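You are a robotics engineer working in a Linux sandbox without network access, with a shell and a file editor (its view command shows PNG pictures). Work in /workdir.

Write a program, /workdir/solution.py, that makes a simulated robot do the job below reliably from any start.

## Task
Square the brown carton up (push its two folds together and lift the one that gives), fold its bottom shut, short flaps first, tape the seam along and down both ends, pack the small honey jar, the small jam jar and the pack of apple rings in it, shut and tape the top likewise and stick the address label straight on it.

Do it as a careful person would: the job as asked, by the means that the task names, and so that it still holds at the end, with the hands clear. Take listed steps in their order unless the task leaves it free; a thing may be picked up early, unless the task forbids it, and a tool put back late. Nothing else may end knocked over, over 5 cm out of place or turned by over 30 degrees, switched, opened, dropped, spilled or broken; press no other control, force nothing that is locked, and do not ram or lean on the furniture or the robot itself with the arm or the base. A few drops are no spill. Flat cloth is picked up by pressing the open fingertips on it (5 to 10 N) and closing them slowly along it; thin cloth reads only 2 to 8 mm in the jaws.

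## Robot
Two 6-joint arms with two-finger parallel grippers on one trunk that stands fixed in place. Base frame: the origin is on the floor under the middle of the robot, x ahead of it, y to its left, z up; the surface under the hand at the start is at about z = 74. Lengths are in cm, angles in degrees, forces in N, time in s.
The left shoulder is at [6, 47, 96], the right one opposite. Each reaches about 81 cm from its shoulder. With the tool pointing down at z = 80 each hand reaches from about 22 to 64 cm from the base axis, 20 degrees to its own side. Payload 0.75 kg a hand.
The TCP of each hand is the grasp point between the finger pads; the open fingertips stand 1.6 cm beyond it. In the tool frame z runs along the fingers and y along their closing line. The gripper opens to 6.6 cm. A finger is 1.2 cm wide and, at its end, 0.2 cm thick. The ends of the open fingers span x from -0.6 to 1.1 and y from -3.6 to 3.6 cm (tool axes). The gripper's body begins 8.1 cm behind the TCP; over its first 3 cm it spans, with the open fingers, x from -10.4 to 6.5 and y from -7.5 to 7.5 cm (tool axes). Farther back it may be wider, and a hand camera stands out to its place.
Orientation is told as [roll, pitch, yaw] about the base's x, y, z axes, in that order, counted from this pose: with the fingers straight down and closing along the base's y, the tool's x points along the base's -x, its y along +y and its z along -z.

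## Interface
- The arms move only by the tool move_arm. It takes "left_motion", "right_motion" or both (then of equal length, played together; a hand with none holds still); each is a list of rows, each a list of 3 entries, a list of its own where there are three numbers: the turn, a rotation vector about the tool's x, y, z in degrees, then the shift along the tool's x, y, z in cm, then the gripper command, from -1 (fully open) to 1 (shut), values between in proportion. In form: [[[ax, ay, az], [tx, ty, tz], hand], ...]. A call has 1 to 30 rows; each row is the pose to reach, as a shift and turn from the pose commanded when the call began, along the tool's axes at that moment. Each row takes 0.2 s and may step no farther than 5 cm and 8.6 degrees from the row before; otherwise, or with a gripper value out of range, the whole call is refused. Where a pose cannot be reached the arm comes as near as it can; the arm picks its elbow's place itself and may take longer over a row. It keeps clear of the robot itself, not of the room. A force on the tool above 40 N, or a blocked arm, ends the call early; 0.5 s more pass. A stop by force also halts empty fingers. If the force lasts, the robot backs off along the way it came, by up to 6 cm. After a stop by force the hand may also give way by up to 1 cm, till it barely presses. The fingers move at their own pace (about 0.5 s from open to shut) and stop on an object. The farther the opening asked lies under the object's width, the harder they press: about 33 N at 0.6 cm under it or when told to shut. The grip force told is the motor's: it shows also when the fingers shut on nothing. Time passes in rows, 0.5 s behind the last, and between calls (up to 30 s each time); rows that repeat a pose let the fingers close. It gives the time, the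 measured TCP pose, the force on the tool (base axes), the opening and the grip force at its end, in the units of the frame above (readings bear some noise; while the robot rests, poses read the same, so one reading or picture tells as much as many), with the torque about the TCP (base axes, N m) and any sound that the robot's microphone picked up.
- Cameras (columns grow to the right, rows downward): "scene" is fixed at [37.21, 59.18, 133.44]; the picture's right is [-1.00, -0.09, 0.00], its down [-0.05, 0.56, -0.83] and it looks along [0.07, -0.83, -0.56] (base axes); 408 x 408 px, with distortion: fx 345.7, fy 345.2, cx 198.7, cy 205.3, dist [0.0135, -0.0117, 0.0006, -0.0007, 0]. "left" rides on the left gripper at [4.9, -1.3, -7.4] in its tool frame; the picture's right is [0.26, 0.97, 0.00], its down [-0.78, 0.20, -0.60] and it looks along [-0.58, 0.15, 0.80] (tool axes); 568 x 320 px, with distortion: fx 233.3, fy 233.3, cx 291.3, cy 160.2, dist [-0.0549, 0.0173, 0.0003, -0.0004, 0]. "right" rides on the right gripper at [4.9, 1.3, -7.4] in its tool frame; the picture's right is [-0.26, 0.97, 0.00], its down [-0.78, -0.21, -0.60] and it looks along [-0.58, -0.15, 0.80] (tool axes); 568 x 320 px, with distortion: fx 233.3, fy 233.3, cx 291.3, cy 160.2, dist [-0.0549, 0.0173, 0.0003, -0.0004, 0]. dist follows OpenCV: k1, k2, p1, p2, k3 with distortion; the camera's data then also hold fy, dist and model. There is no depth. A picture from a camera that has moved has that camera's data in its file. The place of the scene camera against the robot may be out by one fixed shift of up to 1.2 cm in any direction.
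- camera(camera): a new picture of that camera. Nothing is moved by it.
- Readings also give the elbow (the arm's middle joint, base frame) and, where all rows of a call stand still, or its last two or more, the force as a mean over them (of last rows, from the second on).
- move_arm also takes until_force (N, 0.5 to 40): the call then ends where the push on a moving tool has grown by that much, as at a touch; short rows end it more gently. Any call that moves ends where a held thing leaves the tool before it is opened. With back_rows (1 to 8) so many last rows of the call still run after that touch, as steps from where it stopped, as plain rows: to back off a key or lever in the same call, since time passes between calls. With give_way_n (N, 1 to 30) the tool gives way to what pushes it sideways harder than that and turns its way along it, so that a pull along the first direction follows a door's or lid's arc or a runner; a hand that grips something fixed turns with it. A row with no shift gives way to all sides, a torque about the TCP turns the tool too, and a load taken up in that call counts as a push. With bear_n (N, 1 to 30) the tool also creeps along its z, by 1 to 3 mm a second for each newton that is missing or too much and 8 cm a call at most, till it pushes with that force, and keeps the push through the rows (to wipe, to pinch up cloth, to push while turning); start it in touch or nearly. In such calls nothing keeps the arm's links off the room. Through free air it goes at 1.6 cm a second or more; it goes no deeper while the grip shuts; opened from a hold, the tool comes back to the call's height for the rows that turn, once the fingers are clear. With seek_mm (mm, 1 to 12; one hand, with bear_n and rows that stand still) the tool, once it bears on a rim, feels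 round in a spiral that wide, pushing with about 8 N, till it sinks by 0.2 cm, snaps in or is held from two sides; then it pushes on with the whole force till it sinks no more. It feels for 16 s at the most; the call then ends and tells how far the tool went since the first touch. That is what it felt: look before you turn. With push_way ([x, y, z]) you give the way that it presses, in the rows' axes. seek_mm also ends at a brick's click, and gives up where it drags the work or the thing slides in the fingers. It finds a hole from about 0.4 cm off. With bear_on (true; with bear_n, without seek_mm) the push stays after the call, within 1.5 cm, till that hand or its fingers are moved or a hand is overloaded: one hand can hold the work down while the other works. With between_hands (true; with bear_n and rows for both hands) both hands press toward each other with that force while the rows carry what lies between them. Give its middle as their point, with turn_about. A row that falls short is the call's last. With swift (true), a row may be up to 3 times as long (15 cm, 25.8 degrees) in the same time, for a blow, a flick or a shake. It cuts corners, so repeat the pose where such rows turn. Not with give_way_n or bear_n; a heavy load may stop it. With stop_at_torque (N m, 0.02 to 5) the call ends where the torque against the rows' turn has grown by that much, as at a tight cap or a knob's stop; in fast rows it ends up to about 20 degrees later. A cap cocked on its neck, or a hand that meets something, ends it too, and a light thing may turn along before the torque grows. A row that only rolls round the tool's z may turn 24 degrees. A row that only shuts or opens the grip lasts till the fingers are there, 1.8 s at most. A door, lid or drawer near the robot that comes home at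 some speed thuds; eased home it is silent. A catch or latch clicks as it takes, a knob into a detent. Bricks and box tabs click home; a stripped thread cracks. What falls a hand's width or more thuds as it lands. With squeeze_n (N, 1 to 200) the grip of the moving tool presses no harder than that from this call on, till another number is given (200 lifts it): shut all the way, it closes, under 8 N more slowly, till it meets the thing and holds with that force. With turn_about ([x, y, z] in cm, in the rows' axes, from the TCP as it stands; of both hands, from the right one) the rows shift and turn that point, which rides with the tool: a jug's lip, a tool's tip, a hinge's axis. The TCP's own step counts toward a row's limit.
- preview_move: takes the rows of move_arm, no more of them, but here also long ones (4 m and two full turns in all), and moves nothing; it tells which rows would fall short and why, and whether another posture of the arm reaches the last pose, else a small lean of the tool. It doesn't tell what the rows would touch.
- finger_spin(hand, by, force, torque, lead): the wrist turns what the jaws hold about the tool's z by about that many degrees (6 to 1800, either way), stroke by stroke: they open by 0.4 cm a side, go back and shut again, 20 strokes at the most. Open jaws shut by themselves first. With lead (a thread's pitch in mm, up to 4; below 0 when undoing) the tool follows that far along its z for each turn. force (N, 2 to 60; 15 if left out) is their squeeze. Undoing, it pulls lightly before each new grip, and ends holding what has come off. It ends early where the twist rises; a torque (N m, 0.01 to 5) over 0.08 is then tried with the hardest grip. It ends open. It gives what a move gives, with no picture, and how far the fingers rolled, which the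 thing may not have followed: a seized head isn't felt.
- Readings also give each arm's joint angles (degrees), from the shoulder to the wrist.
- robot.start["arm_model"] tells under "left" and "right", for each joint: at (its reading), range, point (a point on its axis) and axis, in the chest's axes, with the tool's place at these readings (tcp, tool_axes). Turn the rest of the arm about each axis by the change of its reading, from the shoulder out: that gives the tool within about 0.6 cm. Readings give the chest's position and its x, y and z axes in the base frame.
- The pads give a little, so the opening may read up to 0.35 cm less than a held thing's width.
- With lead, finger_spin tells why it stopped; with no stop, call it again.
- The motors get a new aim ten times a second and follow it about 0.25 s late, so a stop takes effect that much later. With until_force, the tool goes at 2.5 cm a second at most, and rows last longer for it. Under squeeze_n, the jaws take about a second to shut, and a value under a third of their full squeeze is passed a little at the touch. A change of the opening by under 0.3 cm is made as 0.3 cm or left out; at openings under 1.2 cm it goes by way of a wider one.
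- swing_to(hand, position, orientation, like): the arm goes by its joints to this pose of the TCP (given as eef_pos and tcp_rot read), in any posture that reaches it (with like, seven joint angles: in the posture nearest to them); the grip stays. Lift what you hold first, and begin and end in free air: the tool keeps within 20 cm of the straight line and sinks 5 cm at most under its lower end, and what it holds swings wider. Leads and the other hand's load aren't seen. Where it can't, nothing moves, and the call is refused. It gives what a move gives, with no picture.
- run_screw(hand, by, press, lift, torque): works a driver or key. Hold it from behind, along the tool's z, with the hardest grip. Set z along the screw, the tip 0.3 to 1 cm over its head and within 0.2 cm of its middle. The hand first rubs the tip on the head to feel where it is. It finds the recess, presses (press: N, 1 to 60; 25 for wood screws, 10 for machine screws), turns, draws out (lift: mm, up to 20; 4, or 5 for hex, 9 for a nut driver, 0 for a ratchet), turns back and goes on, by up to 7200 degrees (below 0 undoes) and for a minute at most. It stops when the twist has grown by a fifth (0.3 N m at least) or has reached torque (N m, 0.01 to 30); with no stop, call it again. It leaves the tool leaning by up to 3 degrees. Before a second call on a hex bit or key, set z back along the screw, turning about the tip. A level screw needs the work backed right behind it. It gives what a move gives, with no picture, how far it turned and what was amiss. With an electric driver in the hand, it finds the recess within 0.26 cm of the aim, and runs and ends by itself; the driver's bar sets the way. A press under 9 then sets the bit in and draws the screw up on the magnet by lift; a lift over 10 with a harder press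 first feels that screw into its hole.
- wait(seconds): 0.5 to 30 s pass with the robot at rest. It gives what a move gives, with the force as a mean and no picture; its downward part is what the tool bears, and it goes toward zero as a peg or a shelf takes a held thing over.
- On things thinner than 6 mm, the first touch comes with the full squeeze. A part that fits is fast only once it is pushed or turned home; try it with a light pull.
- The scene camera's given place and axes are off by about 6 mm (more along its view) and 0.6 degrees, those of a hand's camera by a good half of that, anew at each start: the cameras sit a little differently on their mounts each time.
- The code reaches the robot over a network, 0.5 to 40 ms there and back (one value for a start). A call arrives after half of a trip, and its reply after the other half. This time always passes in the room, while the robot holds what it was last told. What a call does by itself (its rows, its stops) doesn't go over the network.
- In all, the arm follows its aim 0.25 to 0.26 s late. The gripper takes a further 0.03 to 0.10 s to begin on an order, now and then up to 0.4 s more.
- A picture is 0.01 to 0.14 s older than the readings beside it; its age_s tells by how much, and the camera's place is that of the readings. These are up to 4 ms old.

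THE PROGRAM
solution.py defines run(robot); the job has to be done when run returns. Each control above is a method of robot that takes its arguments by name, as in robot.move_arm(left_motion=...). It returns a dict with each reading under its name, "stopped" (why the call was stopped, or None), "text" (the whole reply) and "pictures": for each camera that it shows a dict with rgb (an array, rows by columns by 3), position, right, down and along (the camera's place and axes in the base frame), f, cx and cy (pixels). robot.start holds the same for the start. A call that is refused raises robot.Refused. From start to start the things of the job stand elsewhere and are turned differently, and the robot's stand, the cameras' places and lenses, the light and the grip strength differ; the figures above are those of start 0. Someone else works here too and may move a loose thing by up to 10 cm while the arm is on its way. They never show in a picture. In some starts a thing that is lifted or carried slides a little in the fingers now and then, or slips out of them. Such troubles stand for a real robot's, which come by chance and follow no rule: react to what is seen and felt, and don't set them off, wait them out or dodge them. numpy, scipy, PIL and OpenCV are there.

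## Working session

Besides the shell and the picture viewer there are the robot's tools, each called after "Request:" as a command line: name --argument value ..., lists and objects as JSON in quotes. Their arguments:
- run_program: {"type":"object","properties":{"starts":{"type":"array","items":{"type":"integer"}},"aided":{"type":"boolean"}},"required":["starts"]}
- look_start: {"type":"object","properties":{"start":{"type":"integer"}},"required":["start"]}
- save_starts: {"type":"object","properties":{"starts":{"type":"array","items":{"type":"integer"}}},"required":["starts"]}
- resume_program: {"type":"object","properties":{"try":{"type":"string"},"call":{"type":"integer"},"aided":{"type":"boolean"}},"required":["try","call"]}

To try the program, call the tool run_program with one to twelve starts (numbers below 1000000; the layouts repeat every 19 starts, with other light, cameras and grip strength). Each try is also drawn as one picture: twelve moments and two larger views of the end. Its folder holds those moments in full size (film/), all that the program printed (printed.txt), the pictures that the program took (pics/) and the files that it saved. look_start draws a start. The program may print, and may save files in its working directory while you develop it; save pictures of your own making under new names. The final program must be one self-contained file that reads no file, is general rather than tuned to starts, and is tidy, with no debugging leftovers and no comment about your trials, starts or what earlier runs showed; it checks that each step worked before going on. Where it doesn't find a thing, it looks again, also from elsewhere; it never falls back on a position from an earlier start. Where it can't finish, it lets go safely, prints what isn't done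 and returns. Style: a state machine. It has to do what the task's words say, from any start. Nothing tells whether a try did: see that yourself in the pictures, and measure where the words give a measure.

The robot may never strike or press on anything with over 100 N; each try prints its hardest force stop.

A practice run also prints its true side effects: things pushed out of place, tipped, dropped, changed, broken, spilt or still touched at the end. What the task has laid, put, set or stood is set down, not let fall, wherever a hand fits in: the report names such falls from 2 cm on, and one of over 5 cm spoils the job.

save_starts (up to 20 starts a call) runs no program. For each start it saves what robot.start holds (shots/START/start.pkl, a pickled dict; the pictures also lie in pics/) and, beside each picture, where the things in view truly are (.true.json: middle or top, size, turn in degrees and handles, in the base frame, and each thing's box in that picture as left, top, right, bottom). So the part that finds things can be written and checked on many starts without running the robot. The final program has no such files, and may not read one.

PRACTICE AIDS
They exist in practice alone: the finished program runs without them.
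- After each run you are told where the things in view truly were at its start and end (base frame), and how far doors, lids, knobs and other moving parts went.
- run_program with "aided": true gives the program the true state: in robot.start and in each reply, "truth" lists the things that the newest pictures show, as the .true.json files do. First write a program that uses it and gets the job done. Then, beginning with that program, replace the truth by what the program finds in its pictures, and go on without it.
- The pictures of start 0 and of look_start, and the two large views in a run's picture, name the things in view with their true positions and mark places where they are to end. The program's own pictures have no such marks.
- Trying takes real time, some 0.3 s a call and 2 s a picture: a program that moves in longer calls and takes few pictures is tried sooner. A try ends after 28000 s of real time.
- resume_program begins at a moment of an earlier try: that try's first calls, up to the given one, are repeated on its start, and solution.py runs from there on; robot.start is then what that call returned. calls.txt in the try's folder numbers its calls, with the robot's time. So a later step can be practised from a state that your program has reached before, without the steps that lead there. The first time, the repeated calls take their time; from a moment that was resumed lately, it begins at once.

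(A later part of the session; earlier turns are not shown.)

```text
truly, at the end (base frame, cm): brown carton middle [46.5, -14.7, 79.0], turned -51.0 degrees; address label middle [60.8, 9.0, 81.5], turned -95.0 degrees; farm goods board middle [44.0, 9.2, 74.4], turned -174.0 degrees; label feeder middle [64.3, 8.7, 77.7], turned -95.0 degrees; brown carton left top flap middle [36.8, -14.1, 83.4], turned to 90.0 degrees (shut 90.0, open 0.0); brown carton left wall middle [34.5, -11.4, 79.0], turned to 89.7 degrees (shut 90.0, open 0.0); brown carton front top flap middle [43.7, -17.0, 83.8], turned to 90.3 degrees (shut 90.0, open 0.0); brown carton right top flap middle [45.1, -24.4, 83.4], turned to 90.0 degrees (shut 90.0, open 0.0); brown carton back top flap middle [38.2, -21.6, 83.8], turned to 90.3 degrees (shut 90.0, open 0.0); brown carton right wall middle [47.4, -27.2, 79.0], turned to 89.7 degrees (shut 90.0, open 0.0); brown carton back wall middle [35.4, -23.8, 79.0], turned to 90.3 degrees (shut 90.0, open 0.0); red tape gun middle [48.6, -51.9, 76.9], turned 8.0 degrees
truly, parts that move: brown carton left bottom flap turns from 90 (shut) to 0 (open) degrees: 0 at the start, 0 to 103.4 on the way, 89.7 at the end; brown carton front bottom flap turns from 90 (shut) to 0 (open) degrees: 0 at the start, -0.4 to 90.4 on the way, 90 at the end; brown carton left wall turns from 90 (shut) to 0 (open) degrees: 2 at the start, 2 to 135 on the way, 89.7 at the end; brown carton back bottom flap turns from 90 (shut) to 0 (open) degrees: 0 at the start, -1.5 to 90.4 on the way, 90 at the end; brown carton right bottom flap turns from 90 (shut) to 0 (open) degrees: -0 at the start, -0.2 to 105.5 on the way, 89.7 at the end; brown carton back wall turns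 from 90 (shut) to 0 (open) degrees: 178 at the start, 45 to 178 on the way, 90.3 at the end; brown carton left top flap turns from 90 (shut) to 0 (open) degrees: 0 at the start, -1.7 to 104.3 on the way, 90 at the end; brown carton front top flap turns from 90 (shut) to 0 (open) degrees: 0 at the start, -1.4 to 90.4 on the way, 90.3 at the end

start 310: the program ran to its end; ended at 1441 s after 999 calls; force stops 0; side effects: none; picture: runs/084_start310/film.png
truly, at the start (base frame, cm): brown carton middle [45.3, -9.0, 74.2], turned -98.0 degrees; small honey jar middle [30.5, 23.9, 78.2], turned 7.0 degrees; brown carton inside top [41.1, -8.5, 81.3], turned -98.0 degrees; small jam jar middle [31.4, 16.7, 78.2], turned 7.0 degrees; pack of apple rings middle [32.3, 9.4, 78.3], turned 7.0 degrees; address label middle [57.7, 14.6, 81.5], turned -74.0 degrees; brown carton back bottom flap middle [35.1, -21.8, 75.1], turned to 0.0 degrees (shut 90.0, open 0.0); brown carton back wall middle [43.4, -22.9, 75.1], turned to 178.0 degrees (shut 90.0, open 0.0); brown carton front bottom flap middle [37.0, -7.9, 74.2], turned to 0.0 degrees (shut 90.0, open 0.0); brown carton left bottom flap middle [37.8, -5.0, 74.8], turned to 0.0 degrees (shut 90.0, open 0.0); brown carton left wall middle [45.7, -6.0, 74.8], turned to 2.0 degrees (shut 90.0, open 0.0); brown carton back top flap middle [51.7, -24.0, 75.1], turned to 0.0 degrees (shut 90.0, open 0.0); brown carton front top flap middle [53.6, -10.2, 74.2], turned to 0.0 degrees (shut 90.0, open 0.0); brown carton left top flap middle [53.6, -7.1, 74.8], turned to 0.0 degrees (shut 90.0, open 0.0); farm goods board middle [31.4, 16.7, 74.4], turned 7.0 degrees; label feeder middle [61.0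, 15.5, 77.7], turned -74.0 degrees
truly, at the end (base frame, cm): brown carton middle [46.2, -12.4, 79.0], turned -48.0 degrees; address label middle [57.7, 14.6, 81.5], turned -74.0 degrees; brown carton right top flap middle [45.4, -22.2, 83.4], turned to 90.0 degrees (shut 90.0, open 0.0); red tape gun middle [43.5, -43.6, 76.9], turned 8.0 degrees; brown carton back top flap middle [38.3, -19.7, 83.8], turned to 90.2 degrees (shut 90.0, open 0.0); brown carton right wall middle [47.8, -24.8, 79.0], turned to 89.6 degrees (shut 90.0, open 0.0); brown carton back wall middle [35.6, -22.1, 79.0], turned to 90.4 degrees (shut 90.0, open 0.0); brown carton front top flap middle [43.6, -14.8, 83.8], turned to 90.3 degrees (shut 90.0, open 0.0); brown carton left top flap middle [36.5, -12.4, 83.4], turned to 90.0 degrees (shut 90.0, open 0.0); brown carton left wall middle [34.1, -9.7, 79.0], turned to 89.6 degrees (shut 90.0, open 0.0)
truly, parts that move: brown carton back bottom flap turns from 90 (shut) to 0 (open) degrees: 0 at the start, -1.5 to 90.3 on the way, 90.2 at the end; brown carton back wall turns from 90 (shut) to 0 (open) degrees: 178 at the start, 45 to 178 on the way, 90.4 at the end; brown carton front bottom flap turns from 90 (shut) to 0 (open) degrees: 0 at the start, 0 to 90.4 on the way, 90.1 at the end; brown carton left bottom flap turns from 90 (shut) to 0 (open) degrees: 0 at the start, -0.1 to 101.9 on the way, 89.8 at the end; brown carton left wall turns from 90 (shut) to 0 (open) degrees: 2 at the start, 2 to 135 on the way, 89.6 at the end; brown carton back top flap turns from 90 (shut) to 0 (open) degrees: 0 at the start, -0.4 to 90.4 on the way, 90.2 at the end; brown carton front top flap turns from 90 (shut) to 0 (open) degrees: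 0 at the start, -1.2 to 90.3 on the way, 90.3 at the end; brown carton left top flap turns from 90 (shut) to 0 (open) degrees: 0 at the start, -1.6 to 100.8 on the way, 90 at the end

start 312: the program ran to its end; ended at 1110 s after 794 calls; force stops 1, the hardest at 40 N; side effects: none; picture: runs/084_start312/film.png
truly, at the start (base frame, cm): brown carton middle [49.6, -10.2, 74.2], turned -86.0 degrees; small honey jar middle [50.3, 12.1, 78.2], turned -80.0 degrees; brown carton inside top [45.4, -10.5, 81.3], turned -86.0 degrees; small jam jar middle [43.1, 10.9, 78.2], turned -80.0 degrees; pack of apple rings middle [35.8, 9.6, 78.3], turned -80.0 degrees; address label middle [62.7, 11.4, 81.5], turned -83.0 degrees; brown carton back bottom flap middle [42.2, -24.7, 75.1], turned to 0.0 degrees (shut 90.0, open 0.0); brown carton front bottom flap middle [41.2, -10.8, 74.2], turned to 0.0 degrees (shut 90.0, open 0.0); brown carton left bottom flap middle [41.4, -7.7, 74.8], turned to 0.0 degrees (shut 90.0, open 0.0); brown carton back wall middle [50.5, -24.2, 75.1], turned to 178.0 degrees (shut 90.0, open 0.0); brown carton left wall middle [49.4, -7.2, 74.8], turned to 2.0 degrees (shut 90.0, open 0.0); brown carton back top flap middle [58.9, -23.6, 75.1], turned to 0.0 degrees (shut 90.0, open 0.0); brown carton front top flap middle [58.0, -9.7, 74.2], turned to 0.0 degrees (shut 90.0, open 0.0); brown carton left top flap middle [57.4, -6.7, 74.8], turned to 0.0 degrees (shut 90.0, open 0.0); red tape gun middle [51.8, -45.4, 76.9], turned 0.0 degrees; farm goods board middle [43.1, 10.9, 74.4], turned -80.0 degrees
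truly, at the end (base frame, cm): brown carton middle [43.9, -14.0, 79.0], turned -51.0 degrees; address label middle [62.7, 11.4, 81.5], turned -83.0 degrees; brown carton right top flap middle [42.6, -23.7, 83.4], turned to 90.0 degrees (shut 90.0, open 0.0); brown carton back top flap middle [35.6, -20.9, 83.8], turned to 90.3 degrees (shut 90.0, open 0.0); brown carton right wall middle [44.8, -26.5, 79.0], turned to 89.6 degrees (shut 90.0, open 0.0); red tape gun middle [51.9, -45.3, 76.9], turned 3.0 degrees; brown carton back wall middle [32.8, -23.2, 79.0], turned to 90.4 degrees (shut 90.0, open 0.0); brown carton front top flap middle [41.1, -16.3, 83.8], turned to 90.3 degrees (shut 90.0, open 0.0); brown carton left top flap middle [34.2, -13.5, 83.4], turned to 90.0 degrees (shut 90.0, open 0.0); brown carton left wall middle [31.9, -10.7, 79.0], turned to 89.6 degrees (shut 90.0, open 0.0); farm goods board middle [43.1, 10.9, 74.4], turned -80.0 degrees; label feeder middle [66.2, 11.8, 77.7], turned -83.0 degrees
truly, parts that move: brown carton back bottom flap turns from 90 (shut) to 0 (open) degrees: 0 at the start, -1.5 to 90.4 on the way, 90.1 at the end; brown carton front bottom flap turns from 90 (shut) to 0 (open) degrees: 0 at the start, -0.7 to 90.4 on the way, 90.1 at the end; brown carton left bottom flap turns from 90 (shut) to 0 (open) degrees: 0 at the start, 0 to 102.3 on the way, 89.7 at the end; brown carton back wall turns from 90 (shut) to 0 (open) degrees: 178 at the start, 45 to 178 on the way, 90.4 at the end; brown carton left wall turns from 90 (shut) to 0 (open) degrees: 2 at the start, 2 to 135 on the way, 89.6 at the end; brown carton back top flap turns from 90 (shut) to 0 (open) degrees: 0 at the start, -0.2 to 90.4 on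 the way, 90.3 at the end; brown carton front top flap turns from 90 (shut) to 0 (open) degrees: 0 at the start, -1 to 90.3 on the way, 90.3 at the end; brown carton left top flap turns from 90 (shut) to 0 (open) degrees: 0 at the start, -3 to 102.6 on the way, 90 at the end

start 313: the program ran to its end; ended at 1068 s after 747 calls; force stops 1, the hardest at 42 N; side effects: none; picture: runs/084_start313/film.png
truly, at the start (base frame, cm): brown carton middle [44.7, -21.6, 74.2], turned -103.0 degrees; small honey jar middle [46.3, 4.3, 78.2], turned -87.0 degrees; brown carton inside top [40.6, -20.6, 81.3], turned -103.0 degrees; small jam jar middle [39.0, 4.0, 78.2], turned -87.0 degrees; pack of apple rings middle [31.7, 3.6, 78.3], turned -87.0 degrees; address label middle [57.9, 2.1, 81.5], turned -116.0 degrees; farm goods board middle [39.0, 4.0, 74.4], turned -87.0 degrees; brown carton left bottom flap middle [37.6, -16.9, 74.8], turned to 0.0 degrees (shut 90.0, open 0.0); brown carton front bottom flap middle [36.6, -19.7, 74.2], turned to 0.0 degrees (shut 90.0, open 0.0); brown carton back bottom flap middle [33.5, -33.4, 75.1], turned to 0.0 degrees (shut 90.0, open 0.0); brown carton left wall middle [45.4, -18.6, 74.8], turned to 2.0 degrees (shut 90.0, open 0.0); label feeder middle [61.1, 0.6, 77.7], turned -116.0 degrees; brown carton back wall middle [41.7, -35.2, 75.1], turned to 178.0 degrees (shut 90.0, open 0.0); brown carton left top flap middle [53.2, -20.4, 74.8], turned to 0.0 degrees (shut 90.0, open 0.0); brown carton front top flap middle [52.9, -23.4, 74.2], turned to 0.0 degrees (shut 90.0, open 0.0); brown carton back top flap middle [49.8, -37.1, 75.1], turned to 0.0 degrees (shut 90.0, open 0.0)
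truly, at the end (base frame, cm): brown carton middle [45.0, -13.0, 79.0], turned -50.0 degrees; address label middle [57.9, 2.1, 81.5], turned -116.0 degrees; brown carton right top flap middle [43.7, -22.7, 83.4], turned to 90.0 degrees (shut 90.0, open 0.0); brown carton back top flap middle [36.8, -20.0, 83.8], turned to 90.3 degrees (shut 90.0, open 0.0); brown carton right wall middle [46.0, -25.5, 79.0], turned to 89.6 degrees (shut 90.0, open 0.0); red tape gun middle [45.7, -53.6, 76.9], turned -5.0 degrees; brown carton back wall middle [34.0, -22.3, 79.0], turned to 90.4 degrees (shut 90.0, open 0.0); brown carton front top flap middle [42.2, -15.3, 83.8], turned to 90.3 degrees (shut 90.0, open 0.0); brown carton left top flap middle [35.3, -12.6, 83.4], turned to 90.0 degrees (shut 90.0, open 0.0); brown carton left wall middle [32.9, -9.9, 79.0], turned to 89.6 degrees (shut 90.0, open 0.0)
truly, parts that move: brown carton left bottom flap turns from 90 (shut) to 0 (open) degrees: 0 at the start, -0.1 to 100.9 on the way, 89.8 at the end; brown carton front bottom flap turns from 90 (shut) to 0 (open) degrees: 0 at the start, 0 to 90.4 on the way, 90.1 at the end; brown carton back bottom flap turns from 90 (shut) to 0 (open) degrees: 0 at the start, -1.4 to 90.4 on the way, 90.1 at the end; brown carton left wall turns from 90 (shut) to 0 (open) degrees: 2 at the start, 2 to 135 on the way, 89.6 at the end; brown carton back wall turns from 90 (shut) to 0 (open) degrees: 178 at the start, 45 to 178 on the way, 90.4 at the end; brown carton left top flap turns from 90 (shut) to 0 (open) degrees: 0 at the start, -1 to 102.2 on the way, 90 at the end; brown carton front top flap turns from 90 (shut) to 0 (open) degrees: 0 at the start, -1.5 to 90.4 on the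 way, 90.3 at the end; brown carton back top flap turns from 90 (shut) to 0 (open) degrees: 0 at the start, -0.1 to 90.4 on the way, 90.3 at the end

start 314: the program ran to its end; ended at 1124 s after 794 calls; force stops 0; side effects: none; picture: runs/084_start314/film.png
truly, at the start (base frame, cm): brown carton middle [51.5, -4.3, 74.2], turned -94.0 degrees; small honey jar middle [37.1, 23.2, 78.2], turned -23.0 degrees; brown carton inside top [47.3, -4.1, 81.3], turned -94.0 degrees; small jam jar middle [34.2, 16.5, 78.2], turned -23.0 degrees; pack of apple rings middle [31.3, 9.7, 78.3], turned -23.0 degrees; address label middle [53.9, 15.6, 81.5], turned -79.0 degrees; brown carton back bottom flap middle [42.3, -17.8, 75.1], turned to 0.0 degrees (shut 90.0, open 0.0); farm goods board middle [34.2, 16.5, 74.4], turned -23.0 degrees; brown carton front bottom flap middle [43.1, -3.8, 74.2], turned to 0.0 degrees (shut 90.0, open 0.0); brown carton left bottom flap middle [43.7, -0.8, 74.8], turned to 0.0 degrees (shut 90.0, open 0.0); brown carton back wall middle [50.6, -18.3, 75.1], turned to 178.0 degrees (shut 90.0, open 0.0); brown carton left wall middle [51.7, -1.3, 74.8], turned to 2.0 degrees (shut 90.0, open 0.0); label feeder middle [57.3, 16.3, 77.7], turned -79.0 degrees; red tape gun middle [43.1, -37.4, 76.9], turned 10.0 degrees; brown carton back top flap middle [59.0, -18.8, 75.1], turned to 0.0 degrees (shut 90.0, open 0.0); brown carton front top flap middle [59.9, -4.9, 74.2], turned to 0.0 degrees (shut 90.0, open 0.0)
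truly, at the end (base frame, cm): brown carton middle [45.2, -12.6, 79.0], turned -49.0 degrees; address label middle [53.9, 15.6, 81.5], turned -79.0 degrees; brown carton right top flap middle [44.1, -22.4, 83.4], turned to 90.0 degrees (shut 90.0, open 0.0); red tape gun middle [43.4, -37.9, 76.9], turned 3.0 degrees; brown carton back top flap middle [37.0, -19.7, 83.8], turned to 90.3 degrees (shut 90.0, open 0.0); brown carton right wall middle [46.4, -25.1, 79.0], turned to 89.7 degrees (shut 90.0, open 0.0); brown carton back wall middle [34.3, -22.0, 79.0], turned to 90.3 degrees (shut 90.0, open 0.0); brown carton front top flap middle [42.5, -15.0, 83.8], turned to 90.3 degrees (shut 90.0, open 0.0); brown carton left top flap middle [35.5, -12.3, 83.4], turned to 90.0 degrees (shut 90.0, open 0.0); brown carton left wall middle [33.1, -9.6, 79.0], turned to 89.7 degrees (shut 90.0, open 0.0); farm goods board middle [34.2, 16.5, 74.4], turned -23.0 degrees
truly, parts that move: brown carton back bottom flap turns from 90 (shut) to 0 (open) degrees: 0 at the start, -1.5 to 90.3 on the way, 90 at the end; brown carton front bottom flap turns from 90 (shut) to 0 (open) degrees: 0 at the start, 0 to 90.4 on the way, 90.1 at the end; brown carton left bottom flap turns from 90 (shut) to 0 (open) degrees: 0 at the start, -0.1 to 103.5 on the way, 89.8 at the end; brown carton back wall turns from 90 (shut) to 0 (open) degrees: 178 at the start, 45 to 178 on the way, 90.3 at the end; brown carton left wall turns from 90 (shut) to 0 (open) degrees: 2 at the start, 2 to 135 on the way, 89.7 at the end; brown carton back top flap turns from 90 (shut) to 0 (open) degrees: 0 at the start, -0.3 to 90.4 on the way, 90.3 at the end; brown carton front top flap turns from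 90 (shut) to 0 (open) degrees: 0 at the start, -0.9 to 90.4 on the way, 90.3 at the end; brown carton left top flap turns from 90 (shut) to 0 (open) degrees: 0 at the start, -3 to 103.6 on the way, 90 at the end

start 316: the program ran to its end; ended at 1548 s after 974 calls; force stops 1, the hardest at 40 N; side effects: none; picture: runs/084_start316/film.png
truly, at the start (base frame, cm): brown carton middle [44.7, -15.8, 74.2], turned -116.0 degrees; small honey jar middle [31.9, 17.5, 78.2], turned 61.0 degrees; brown carton inside top [40.9, -13.9, 81.3], turned -116.0 degrees; small jam jar middle [38.3, 14.0, 78.2], turned 61.0 degrees; pack of apple rings middle [44.8, 10.4, 78.3], turned 61.0 degrees; address label middle [56.6, 9.3, 81.5], turned -87.0 degrees; farm goods board middle [38.3, 14.0, 74.4], turned 61.0 degrees; brown carton back bottom flap middle [31.1, -24.7, 75.1], turned to 0.0 degrees (shut 90.0, open 0.0); brown carton front bottom flap middle [37.2, -12.1, 74.2], turned to 0.0 degrees (shut 90.0, open 0.0); brown carton left bottom flap middle [38.8, -9.6, 74.8], turned to 0.0 degrees (shut 90.0, open 0.0); brown carton back wall middle [38.6, -28.4, 75.1], turned to 178.0 degrees (shut 90.0, open 0.0); brown carton left wall middle [46.0, -13.1, 74.8], turned to 2.0 degrees (shut 90.0, open 0.0); label feeder middle [60.1, 9.5, 77.7], turned -87.0 degrees; brown carton left top flap middle [53.2, -16.5, 74.8], turned to 0.0 degrees (shut 90.0, open 0.0); brown carton back top flap middle [46.2, -32.0, 75.1], turned to 0.0 degrees (shut 90.0, open 0.0); brown carton front top flap middle [52.3, -19.4, 74.2], turned to 0.0 degrees (shut 90.0, open 0.0)
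truly, at the end (base frame, cm): brown carton middle [33.7, -21.4, 85.9], turned -50.0 degrees; small honey jar middle [31.9, 17.5, 78.2], turned 61.0 degrees; small jam jar middle [38.3, 14.0, 78.2], turned 61.0 degrees; pack of apple rings middle [44.8, 10.4, 78.3], turned 61.0 degrees; address label middle [56.6, 9.3, 81.5], turned -87.0 degrees; brown carton right bottom flap middle [43.5, -21.8, 90.5], turned to 86.9 degrees (shut 90.0, open 0.0); brown carton front bottom flap middle [35.9, -19.5, 92.9], turned to 52.1 degrees (shut 90.0, open 0.0); brown carton right wall middle [45.8, -24.5, 85.9], turned to 89.8 degrees (shut 90.0, open 0.0); brown carton back bottom flap middle [42.6, -13.9, 92.9], turned to 51.9 degrees (shut 90.0, open 0.0); brown carton right top flap middle [45.8, -24.5, 77.9], turned to -0.0 degrees (shut 90.0, open 0.0); brown carton left bottom flap middle [34.9, -11.7, 90.5], turned to 86.9 degrees (shut 90.0, open 0.0); brown carton back wall middle [44.7, -12.1, 85.9], turned to 90.1 degrees (shut 90.0, open 0.0); brown carton front top flap middle [33.8, -21.3, 77.5], turned to 2.0 degrees (shut 90.0, open 0.0); red tape gun middle [64.5, -35.8, 76.9], turned 125.0 degrees; brown carton left wall middle [32.6, -8.9, 85.9], turned to 89.9 degrees (shut 90.0, open 0.0); brown carton back top flap middle [44.7, -12.1, 77.5], turned to 0.2 degrees (shut 90.0, open 0.0)
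truly, parts that move: brown carton back bottom flap turns from 90 (shut) to 0 (open) degrees: 0 at the start, -1.5 to 90.3 on the way, 51.9 at the end; brown carton front bottom flap turns from 90 (shut) to 0 (open) degrees: 0 at the start, -0.4 to 90.4 on the way, 52.1 at the end; brown carton left bottom flap turns from 90 (shut) to 0 (open) degrees: 0 at the start, 0 to 108 on the way, 86.9 at the end; brown carton back wall turns from 90 (shut) to 0 (open) degrees: 178 at the start, 45 to 178 on the way, 90.1 at the end; brown carton left wall turns from 90 (shut) to 0 (open) degrees: 2 at the start, 2 to 135 on the way, 89.9 at the end; brown carton left top flap turns from 90 (shut) to 0 (open) degrees: 0 at the start, 0 to 0 on the way, 0 at the end; brown carton back top flap turns from 90 (shut) to 0 (open) degrees: 0 at the start, -0.1 to 3.1 on the way, 0.2 at the end; brown carton front top flap turns from 90 (shut) to 0 (open) degrees: 0 at the start, -1 to 2.6 on the way, 2 at the end
```

```bash
cd /workdir; for s in 304 316; do echo == $s; grep -E '^>>|!!|check_tape>|label\(|ERR|LOST|TILT' runs/084_start$s/full.txt | sed -e 's/; the commanded pose.*//' | cut -c1-150; done
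```

```text
== 304
  !! 351 return_gun:1886 row 13 (right hand): the held thing left the tool
>> return_gun: stopped in row 13 (right hand): the held thing left the tool
366 17m check_tape>assess (57 53 64 63 62 64 59 60 58 63 60 59 50 47)
  !! 552 put_in:2102 heard: thud | row 9 (right hand): the held thing left the tool
>> put_in: stopped in row 9 (right hand): the held thing left the tool
556 26m assess>take_stock LOST honey
>> take_stock: not found: honey jar
607 27m take_stock>recover ERR honey(4.0 5.0 0.0)
607 27m assess>take_stock LOST honey
>> take_stock: not found: honey jar
660 28m take_stock>recover ERR honey(4.0 5.0 0.0)
660 28m assess>take_stock LOST honey
>> take_stock: not found: honey jar
713 30m take_stock>recover ERR honey(4.0 5.0 0.0)
713 30m assess>take_stock LOST honey
>> take_stock: not found: honey jar
763 31m take_stock>recover ERR honey(4.0 5.0 0.0)
763 31m assess>take_stock LOST honey
>> take_stock: not found: honey jar
812 32m take_stock>recover ERR honey(4.0 5.0 0.0)
812 32m assess>take_stock LOST honey
>> take_stock: not found: honey jar
866 34m take_stock>recover ERR honey(4.0 5.0 0.0)
866 34m assess>take_stock LOST honey
>> take_stock: not found: honey jar
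915 35m take_stock>recover ERR honey(4.0 5.0 0.0)
915 35m assess>take_stock LOST honey
>> take_stock: not found: honey jar
968 36m take_stock>recover ERR honey(4.0 5.0 0.0)
968 36m assess>take_stock LOST honey
>> take_stock: not found: honey jar
1022 38m take_stock>recover ERR honey(4.0 5.0 0.0)
1022 38m assess>take_stock LOST honey
>> take_stock: not found: honey jar
1074 39m take_stock>recover ERR honey(4.0 5.0 0.0)
1074 39m assess>take_stock LOST honey
>> take_stock: not found: honey jar
1125 40m take_stock>recover ERR honey(4.0 5.0 0.0)
1125 40m assess>take_stock LOST honey
>> take_stock: not found: honey jar
1180 42m take_stock>recover ERR honey(4.0 5.0 0.0)
1180 42m assess>take_stock LOST honey
>> take_stock: not found: honey jar
1230 43m take_stock>recover ERR honey(4.0 5.0 0.0)
1230 43m assess>take_stock LOST honey
>> take_stock: not found: honey jar
1283 44m take_stock>recover ERR honey(4.0 5.0 0.0)
1283 44m assess>take_stock LOST honey
>> take_stock: not found: honey jar
1333 46m take_stock>recover ERR honey(4.0 5.0 0.0)
>> recover: tried too often
>> Not finished: the goods are not all packed; its top is not taped shut; the label is not stuck on
== 316
  !! 232 overbend:1660 stopped (right hand):  at 40 N
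  !! 390 tape:1835 heard: thud | row 7 (right hand): the held thing left the tool
>> tape: stopped in row 7 (right hand): the held thing left the tool
>> fetch_gun: there is no room to fetch the tape gun
>> fetch_gun: there is no room to fetch the tape gun
>> fetch_gun: there is no room to fetch the tape gun
>> fetch_gun: there is no room to fetch the tape gun
>> fetch_gun: there is no room to fetch the tape gun
>> fetch_gun: there is no room to fetch the tape gun
>> fetch_gun: there is no room to fetch the tape gun
>> fetch_gun: there is no room to fetch the tape gun
>> fetch_gun: there is no room to fetch the tape gun
>> fetch_gun: there is no room to fetch the tape gun
>> fetch_gun: there is no room to fetch the tape gun
>> fetch_gun: there is no room to fetch the tape gun
>> fetch_gun: tried too often
>> Not finished: its bottom is not taped shut; the goods are not all packed; its top is not taped shut; the label is not stuck on; the tape gun is not
```

```bash
cd /workdir; sed -n 1,160p dev/src/g_job.py
```

```text
# ---------------------------------------------------------------- the job

FLAT = grid(np.linspace(-17, 17, 18), np.linspace(-12, 12, 13), [0.5])
GUN_ASIDE = -50  # the y at which the tape gun is out of the flat carton's way
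STEPS = ("the carton is not squared up", "its bottom is not taped shut", "the goods are not all packed", "its top is not taped shut",
         "the label is not stuck on", "the tape gun is not back in its place")
MOST_VISITS = collections.defaultdict(lambda: 8, assess=90, recover=16, align=24, choose_good=30, hand_over=12, put_in=12, take_stock=16,
                                      fold_short=14, fetch_gun=12, survey=4)


class Job(Bench):
    """The state machine. Each state is a method that returns the name of the next one."""

    def __init__(self, robot):
        super().__init__(robot)
        self.visits = collections.Counter()
        self.spot = None  # where the standing carton is worked on
        self.gun_home = None
        self.gun_held = gun_in_hand(HANGING)
        self.gun_fallen = False
        self.strips = 0  # laid on the side that is up
        self.fresh_tape = False  # whether the last of them is still to be checked
        self.taped = 0  # sides
        self.labelled = False
        self.good = None  # the one that is being packed
        self.packed = []
        self.doubts = collections.Counter()  # how often each thing has seemed to be gone

    def run(self):
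        state = "survey"
        while state != "done":
            state = self.step(state)

    def step(self, state):
        self.visits[state] += 1
        if self.visits[state] > MOST_VISITS[state]:
            print(f"{state}: tried too often")
            return "give_up"
        try:
            return getattr(self, state)()
        except Exception as trouble:
            print(f"{state}: {trouble}")
            return "recover"

    def assess(self):
        """Look at the carton and choose the step that it needs next."""
        if self.carton is None:
            return "survey"
        if self.labelled:
            return "fetch_gun" if self.gun_fallen else "done"
        if self.gun_home is None or self.lost:
            return "take_stock"
        self.find_carton()
        if self.fresh_tape:
            return "check_tape"
        if self.gun_fallen and self.taped < 2:
            return "fetch_gun"
        needed = [FEEDER, *GOODS] + [GUN] * (self.taped < 2)
        self.lost = {thing.name for thing in needed if thing.name in self.places and self.doubts[thing.name] < 3 and self.gone(thing)}
        if self.lost:
            self.doubts.update(self.lost)
            return "take_stock"
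        if self.lying:
            return "stand_up" if self.carton[3] > 82 else "align"
        upright = on_bottom(self.carton)
        if self.taped > upright:
            return "take_label" if upright else "turn_over"
        packing = upright and len(self.packed) < len(GOODS)
        if self.carton[NEAR_LONG] < 25 and np.any(abs(self.carton[:3] - self.spot) > vec(1.5, 1.5, 5) * (1 if packing else 1.7)):
            return "turn_round"
        if packing:
            return "choose_good"
        if self.carton[SHORTS].min() < 35:
            return "fold_short"
        if self.carton[FAR_LONG] < 25:
            return "fold_far_long"
        return "fold_near_long" if self.carton[NEAR_LONG] < 25 else "press_shut"

    def recover(self):
        """After a setback: put back what is still held, and draw both hands away."""
        for hand, hold in list(self.holds.items()):
            if not self.holding(hand):
                if hold.what in self.places:
                    self.places[hold.what] = np.r_[self.arms[hand].tool[:2, 3], self.places[hold.what][2:]]
                self.gun_fallen |= hold.what == GUN.name
                self.lost |= {hold.what} & set(PACKING)
                del self.holds[hand]
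            elif hold.what == GUN.name:
                return "return_gun"
            else:
                self.put_back(hand)
        for hand in HANDS:
            self.withdraw(hand)
        if self.perches:
            self.park(*HANDS)
        return "assess"

    def put_back(self, hand):
        """Set what a hand holds down where the hand took it."""
        M, here = self.holds[hand].pose, self.arms[hand].tool
        if distance(here, M)[0] > 3:
            height = max(here[2, 3], M[2, 3] + 8, 102 if self.holds[hand].what in PACKING else 0)
            self.rig.go(hand, shifted(here, Z * (height - here[2, 3])), 0)
            self.rig.glide(hand, shifted(M, Z * (height - M[2, 3])))
            self.rig.go(hand, shifted(M, 2 * Z))
        self.rig.go(hand, M, 0, step=0.5)
        self.release(hand, self.arms[hand].gap + 3)

    def give_up(self):
        """Let go of everything as gently as can be, and tell what is not done."""
        for hand in HANDS:
            with contextlib.suppress(Trouble):
                if self.holding(hand) and self.holds[hand].what == GUN.name:
                    self.lay_gun_down()
                elif self.holding(hand):
                    self.put_back(hand)
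            with contextlib.suppress(Trouble):
                self.withdraw(hand)
        done = (self.carton is not None and not self.lying, self.taped > 0, len(self.packed) == len(GOODS), self.taped > 1,
                self.labelled, not self.gun_fallen)
        print("Not finished:", "; ".join(step for step, is_done in zip(STEPS, done) if not is_done))
        return "done"

    # ------------------------------------------------------------ taking stock

    def survey(self):
        """Learn from views of the flat carton what the arms and cameras are off by."""
        self.choose_perches(self.eyes.take("scene"))
        self.park(*HANDS)
        pictures = self.look()
        if self.visits["survey"] > 1:
            pictures = self.views("right", WORK_ZONE, 3, scatter=10)
        place = next((place for place in (self.find_flat([picture]) for picture in pictures) if place is not None), None)
        if place is None:
            raise Trouble("the carton is not found")
        for hand in HANDS:
            pictures += self.views(hand, vec(*place[:2], TABLE), 8)
            self.park(hand)
        pictures.append(self.eyes.take("scene"))
        place, support = self.eyes.calibrate(CARTON, lying_carton, place, pictures)
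        if not supported(support) or not supported(support[-1:]):
            raise Trouble("the views of the carton do not agree")
        self.carton = self.before = np.r_[place, 2]
        return "take_stock"

    def take_stock(self):
        """Find the things that have not been seen yet or are no longer at their places."""
        at_home = self.gun_home is None or np.array_equal(self.gun_home, self.places[GUN.name])
        for hand, things in (("right", [GUN]), ("left", [FEEDER, BOARD, PACK, HONEY, JAM])):
            wanted = [thing for thing in things if thing.name in self.lost or thing.name not in [*self.places, *self.packed]]
            if wanted:
                self.find_things(wanted, hand)
        if at_home:
            self.gun_home = self.places[GUN.name]
        return "assess"

    # ------------------------------------------------------------ squaring the carton up

    def squaring_choices(self, C):
        """For the carton lying at C: the room for the right hand, then the best lean of the left one and the best slide."""
```

```bash
cd /workdir; grep -nE '^(34[0-9]|35[0-9]|36[0-9]|54[0-9]|55[0-9]) |!!' runs/084_start304/full.txt | cut -c1-220 | head -40; ls runs/084_start304 | head -30; sed -n '/def best_grasp/,/def take_label/p' dev/src/g_job.py
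```

```text
69:345 16m tape>return_gun ....r.r....r.rr.rr....rrr.rrr...r.r.r...s...
70:  !! 351 return_gun:1886 row 13 (right hand): the held thing left the tool; the commanded pose is now the measured one
73:351 16m return_gun>recover
74:353 16m recover>assess
76:358 17m assess>check_tape true(39.4 -17.1 -49.5)(90 90 90 90 90)
77:366 17m check_tape>assess (57 53 64 63 62 64 59 60 58 63 60 59 50 47)
94:542 25m assess>choose_good true(39.1 -16.9 -50.3)(90 1 0 0 -0)
95:542 25m choose_good>put_in
96:  !! 552 put_in:2102 heard: thud | row 9 (right hand): the held thing left the tool; the commanded pose is now the measured one
99:552 26m put_in>recover
100:556 26m recover>assess
101:556 26m assess>take_stock LOST honey
calls.txt
film
film.png
full.txt
log.pkl
p001_scene_survey.png
p005_scene_survey.png
p007_left_survey.png
p009_right_survey.png
p013_left_survey.png
p017_left_survey.png
p020_left_survey.png
p023_left_survey.png
p026_left_survey.png
p029_left_survey.png
p032_left_survey.png
p035_left_survey.png
p041_right_survey.png
p044_right_survey.png
p048_right_survey.png
p051_right_survey.png
p055_right_survey.png
p059_right_survey.png
p062_right_survey.png
p066_right_survey.png
p069_scene_survey.png
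p070_scene_take_stock.png
p074_right_take_stock.png
p079_right_take_stock.png
p084_right_take_stock.png
    def best_grasp(self, hand, thing, place, lean, solids):
        """The best pose in which a hand takes a thing that stands at a place, and the room that it leaves."""
        top, outward = vec(*place[:2], place[3] + PACKING[thing.name].height), heading(place[:2] - self.arms[hand].shoulder[:2])

        def taking(yaw):
            return grasp(top, yaw, lean, 3 if hand == "left" else 2.2)

        yaw, room = best_of(place[2] + vec(0, 180) if thing is PACK else range(-180, 180, 15), lambda yaw: abs(wrap(yaw - outward)) / 900,
                            lambda yaw: [self.room(hand, [taking(yaw), backed(taking(yaw), 4)], solids)], 1.5)
        return taking(yaw), room

    def around(self, thing):
        return self.solids([thing]) + self.carton_solids()

    def choose_good(self):
        """Choose the first of the goods that the right hand reaches or is handed with ease, or else the easiest."""
        def rooms(option):
            thing, state = option
            if state == "put_in":
                yield self.best_grasp("right", thing, self.places[thing.name], PACKING[thing.name].lean, self.around(thing))[1]
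            else:
                yield self.relay(thing)[-1] - 0.3

        options = [(thing, state) for thing in GOODS if thing.name not in self.packed for state in ("put_in", "hand_over")]
        (self.good, state), room = best_of(options, lambda option: 0, rooms, 0.6)
        if room < -0.3:
            raise Trouble("there is no room to take the goods")
        return state

    def pick(self, hand, thing, M, onward):
        """Grip one of the goods in a pose that is corrected from close by."""
        good = PACKING[thing.name]
        self.travel(hand, [backed(M, 9), M] + onward)
        self.rig.go(hand, backed(M, 4.5), step=1.5)
        M = self.close_look(thing, hand) @ M
        self.rig.go(hand, [backed(M, 4), M], step=1)
        self.grip(hand, thing.name, good.squeeze, good.width - 0.8, good.width + 0.6)
        return M

    def relay(self, thing):
        """How the left hand best moves a thing into the right hand's reach: the spot, both poses, and the room left."""
        good, board = PACKING[thing.name], inverse(planar(*self.places[BOARD.name]))
        solids, beside_board = self.around(thing), self.solids([thing, BOARD]) + self.carton_solids()
        picks = {lean: self.best_grasp("left", thing, self.places[thing.name], lean, solids) for lean in (0, -12, 12, -24, 24, -34, 34)}
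        outline = np.vstack([part.points[::4] for part in thing.parts])
        spots = []
        for place in grid(np.arange(29.5, 48, 1.5), np.arange(-14, 12, 1.5), range(-90, 90, 20) if thing is PACK else [0]):
            beyond = (abs(apply(board @ planar(*place), outline)[:, :2]) - (5, 10)).max(1)
            if beyond.max() < 0.5 or beyond.min() > 0.8:
                spots.append(np.r_[place, thing.foot if beyond.max() < 0.5 else TABLE])

        def placing(spot):
            return max(((lean, *self.best_grasp("left", thing, spot, lean, solids)) for lean in picks if picks[lean][1] > 0),
                       key=lambda option: min(option[2], picks[option[0]][1]) - abs(option[0]) / 100, default=(0, None, -9))

        def rooms(spot):
            points = apply(planar(*spot), outline)
            yield min(points[:, 0].min() - TABLE_EDGE + 1.5, clearance(points, beside_board))
            yield self.best_grasp("right", thing, spot, good.lean, solids)[1] - 0.1
            lean, _, room = placing(spot)
            yield min(room, picks[lean][1])

        spot, room = best_of(spots, lambda spot: np.hypot(spot[0] - 34, spot[1]) / 40, rooms, 1.3)
        lean, N, _ = placing(spot)
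        return spot, picks[lean][0], N, room

    def hand_over(self):
        """Bring the chosen thing, with the left hand, to where the right hand reaches it."""
        thing = self.good
        spot, M, N, _ = self.relay(thing)
        M = self.pick("left", thing, M, self.arms["left"].glide_way(shifted(M, 9 * Z), shifted(N, 9 * Z)) + [N])
        self.rig.go("left", shifted(M, 9 * Z), 1.5 * Z)
        self.rig.glide("left", shifted(N, 9 * Z))
        self.rig.go("left", shifted(N, 1.5 * Z))
        self.rig.go("left", shifted(N, -0.3 * Z), 0, step=0.5)
        self.check_grip("left")
        turn = heading((N @ inverse(M))[:3, 0])
        self.places[thing.name] = np.r_[spot[:2], wrap(self.places[thing.name][2] + turn), spot[3]]
        self.release("left", OPEN)
        self.rig.go("left", backed(N, 9))
        self.park("left")
        return "assess"

    def put_in(self):
        """Stand the chosen thing in the carton with the right hand."""
        thing = self.good
        good, F, arm = PACKING[thing.name], self.frame, self.arms["right"]
        M, _ = self.best_grasp("right", thing, self.places[thing.name], good.lean, self.around(thing))
        inside = F @ packed_grasp(good)
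        above = F @ grasp(vec(good.u / 2, good.w / 2, 9.5 + good.height), good.yaw + 90, good.lean, 2.2)

        def lifted(M):
            return [about(M[:3, 3] + height * Z, np.cross(M[:3, 3] - arm.shoulder, Z), tilt) @ shifted(M, height * Z) for height, tilt in ((6, 0), (19, 18))]

        M = self.pick("right", thing, M, lifted(M) + arm.glide_way(lifted(M)[-1], above) + [inside])
        self.rig.go("right", lifted(M), 1.5 * Z)
        self.rig.glide("right", above)
        self.confirm_carton()
        self.rig.go("right", [blend(shifted(above, -12 * Z), shifted(inside, 6 * Z), 0.7), shifted(inside, 2 * Z)], step=1.5)
        self.rig.go("right", shifted(inside, -0.3 * Z), 0, step=0.5)
        self.check_grip("right")
        self.packed.append(thing.name)
        del self.places[thing.name]
        self.release("right", arm.gap + 1.2)
        self.rig.go("right", [backed(inside, 4), backed(inside, 15)], step=1.5)
        self.park("right")
        return "assess"

    # ------------------------------------------------------------ labelling

    def take_label(self):
```

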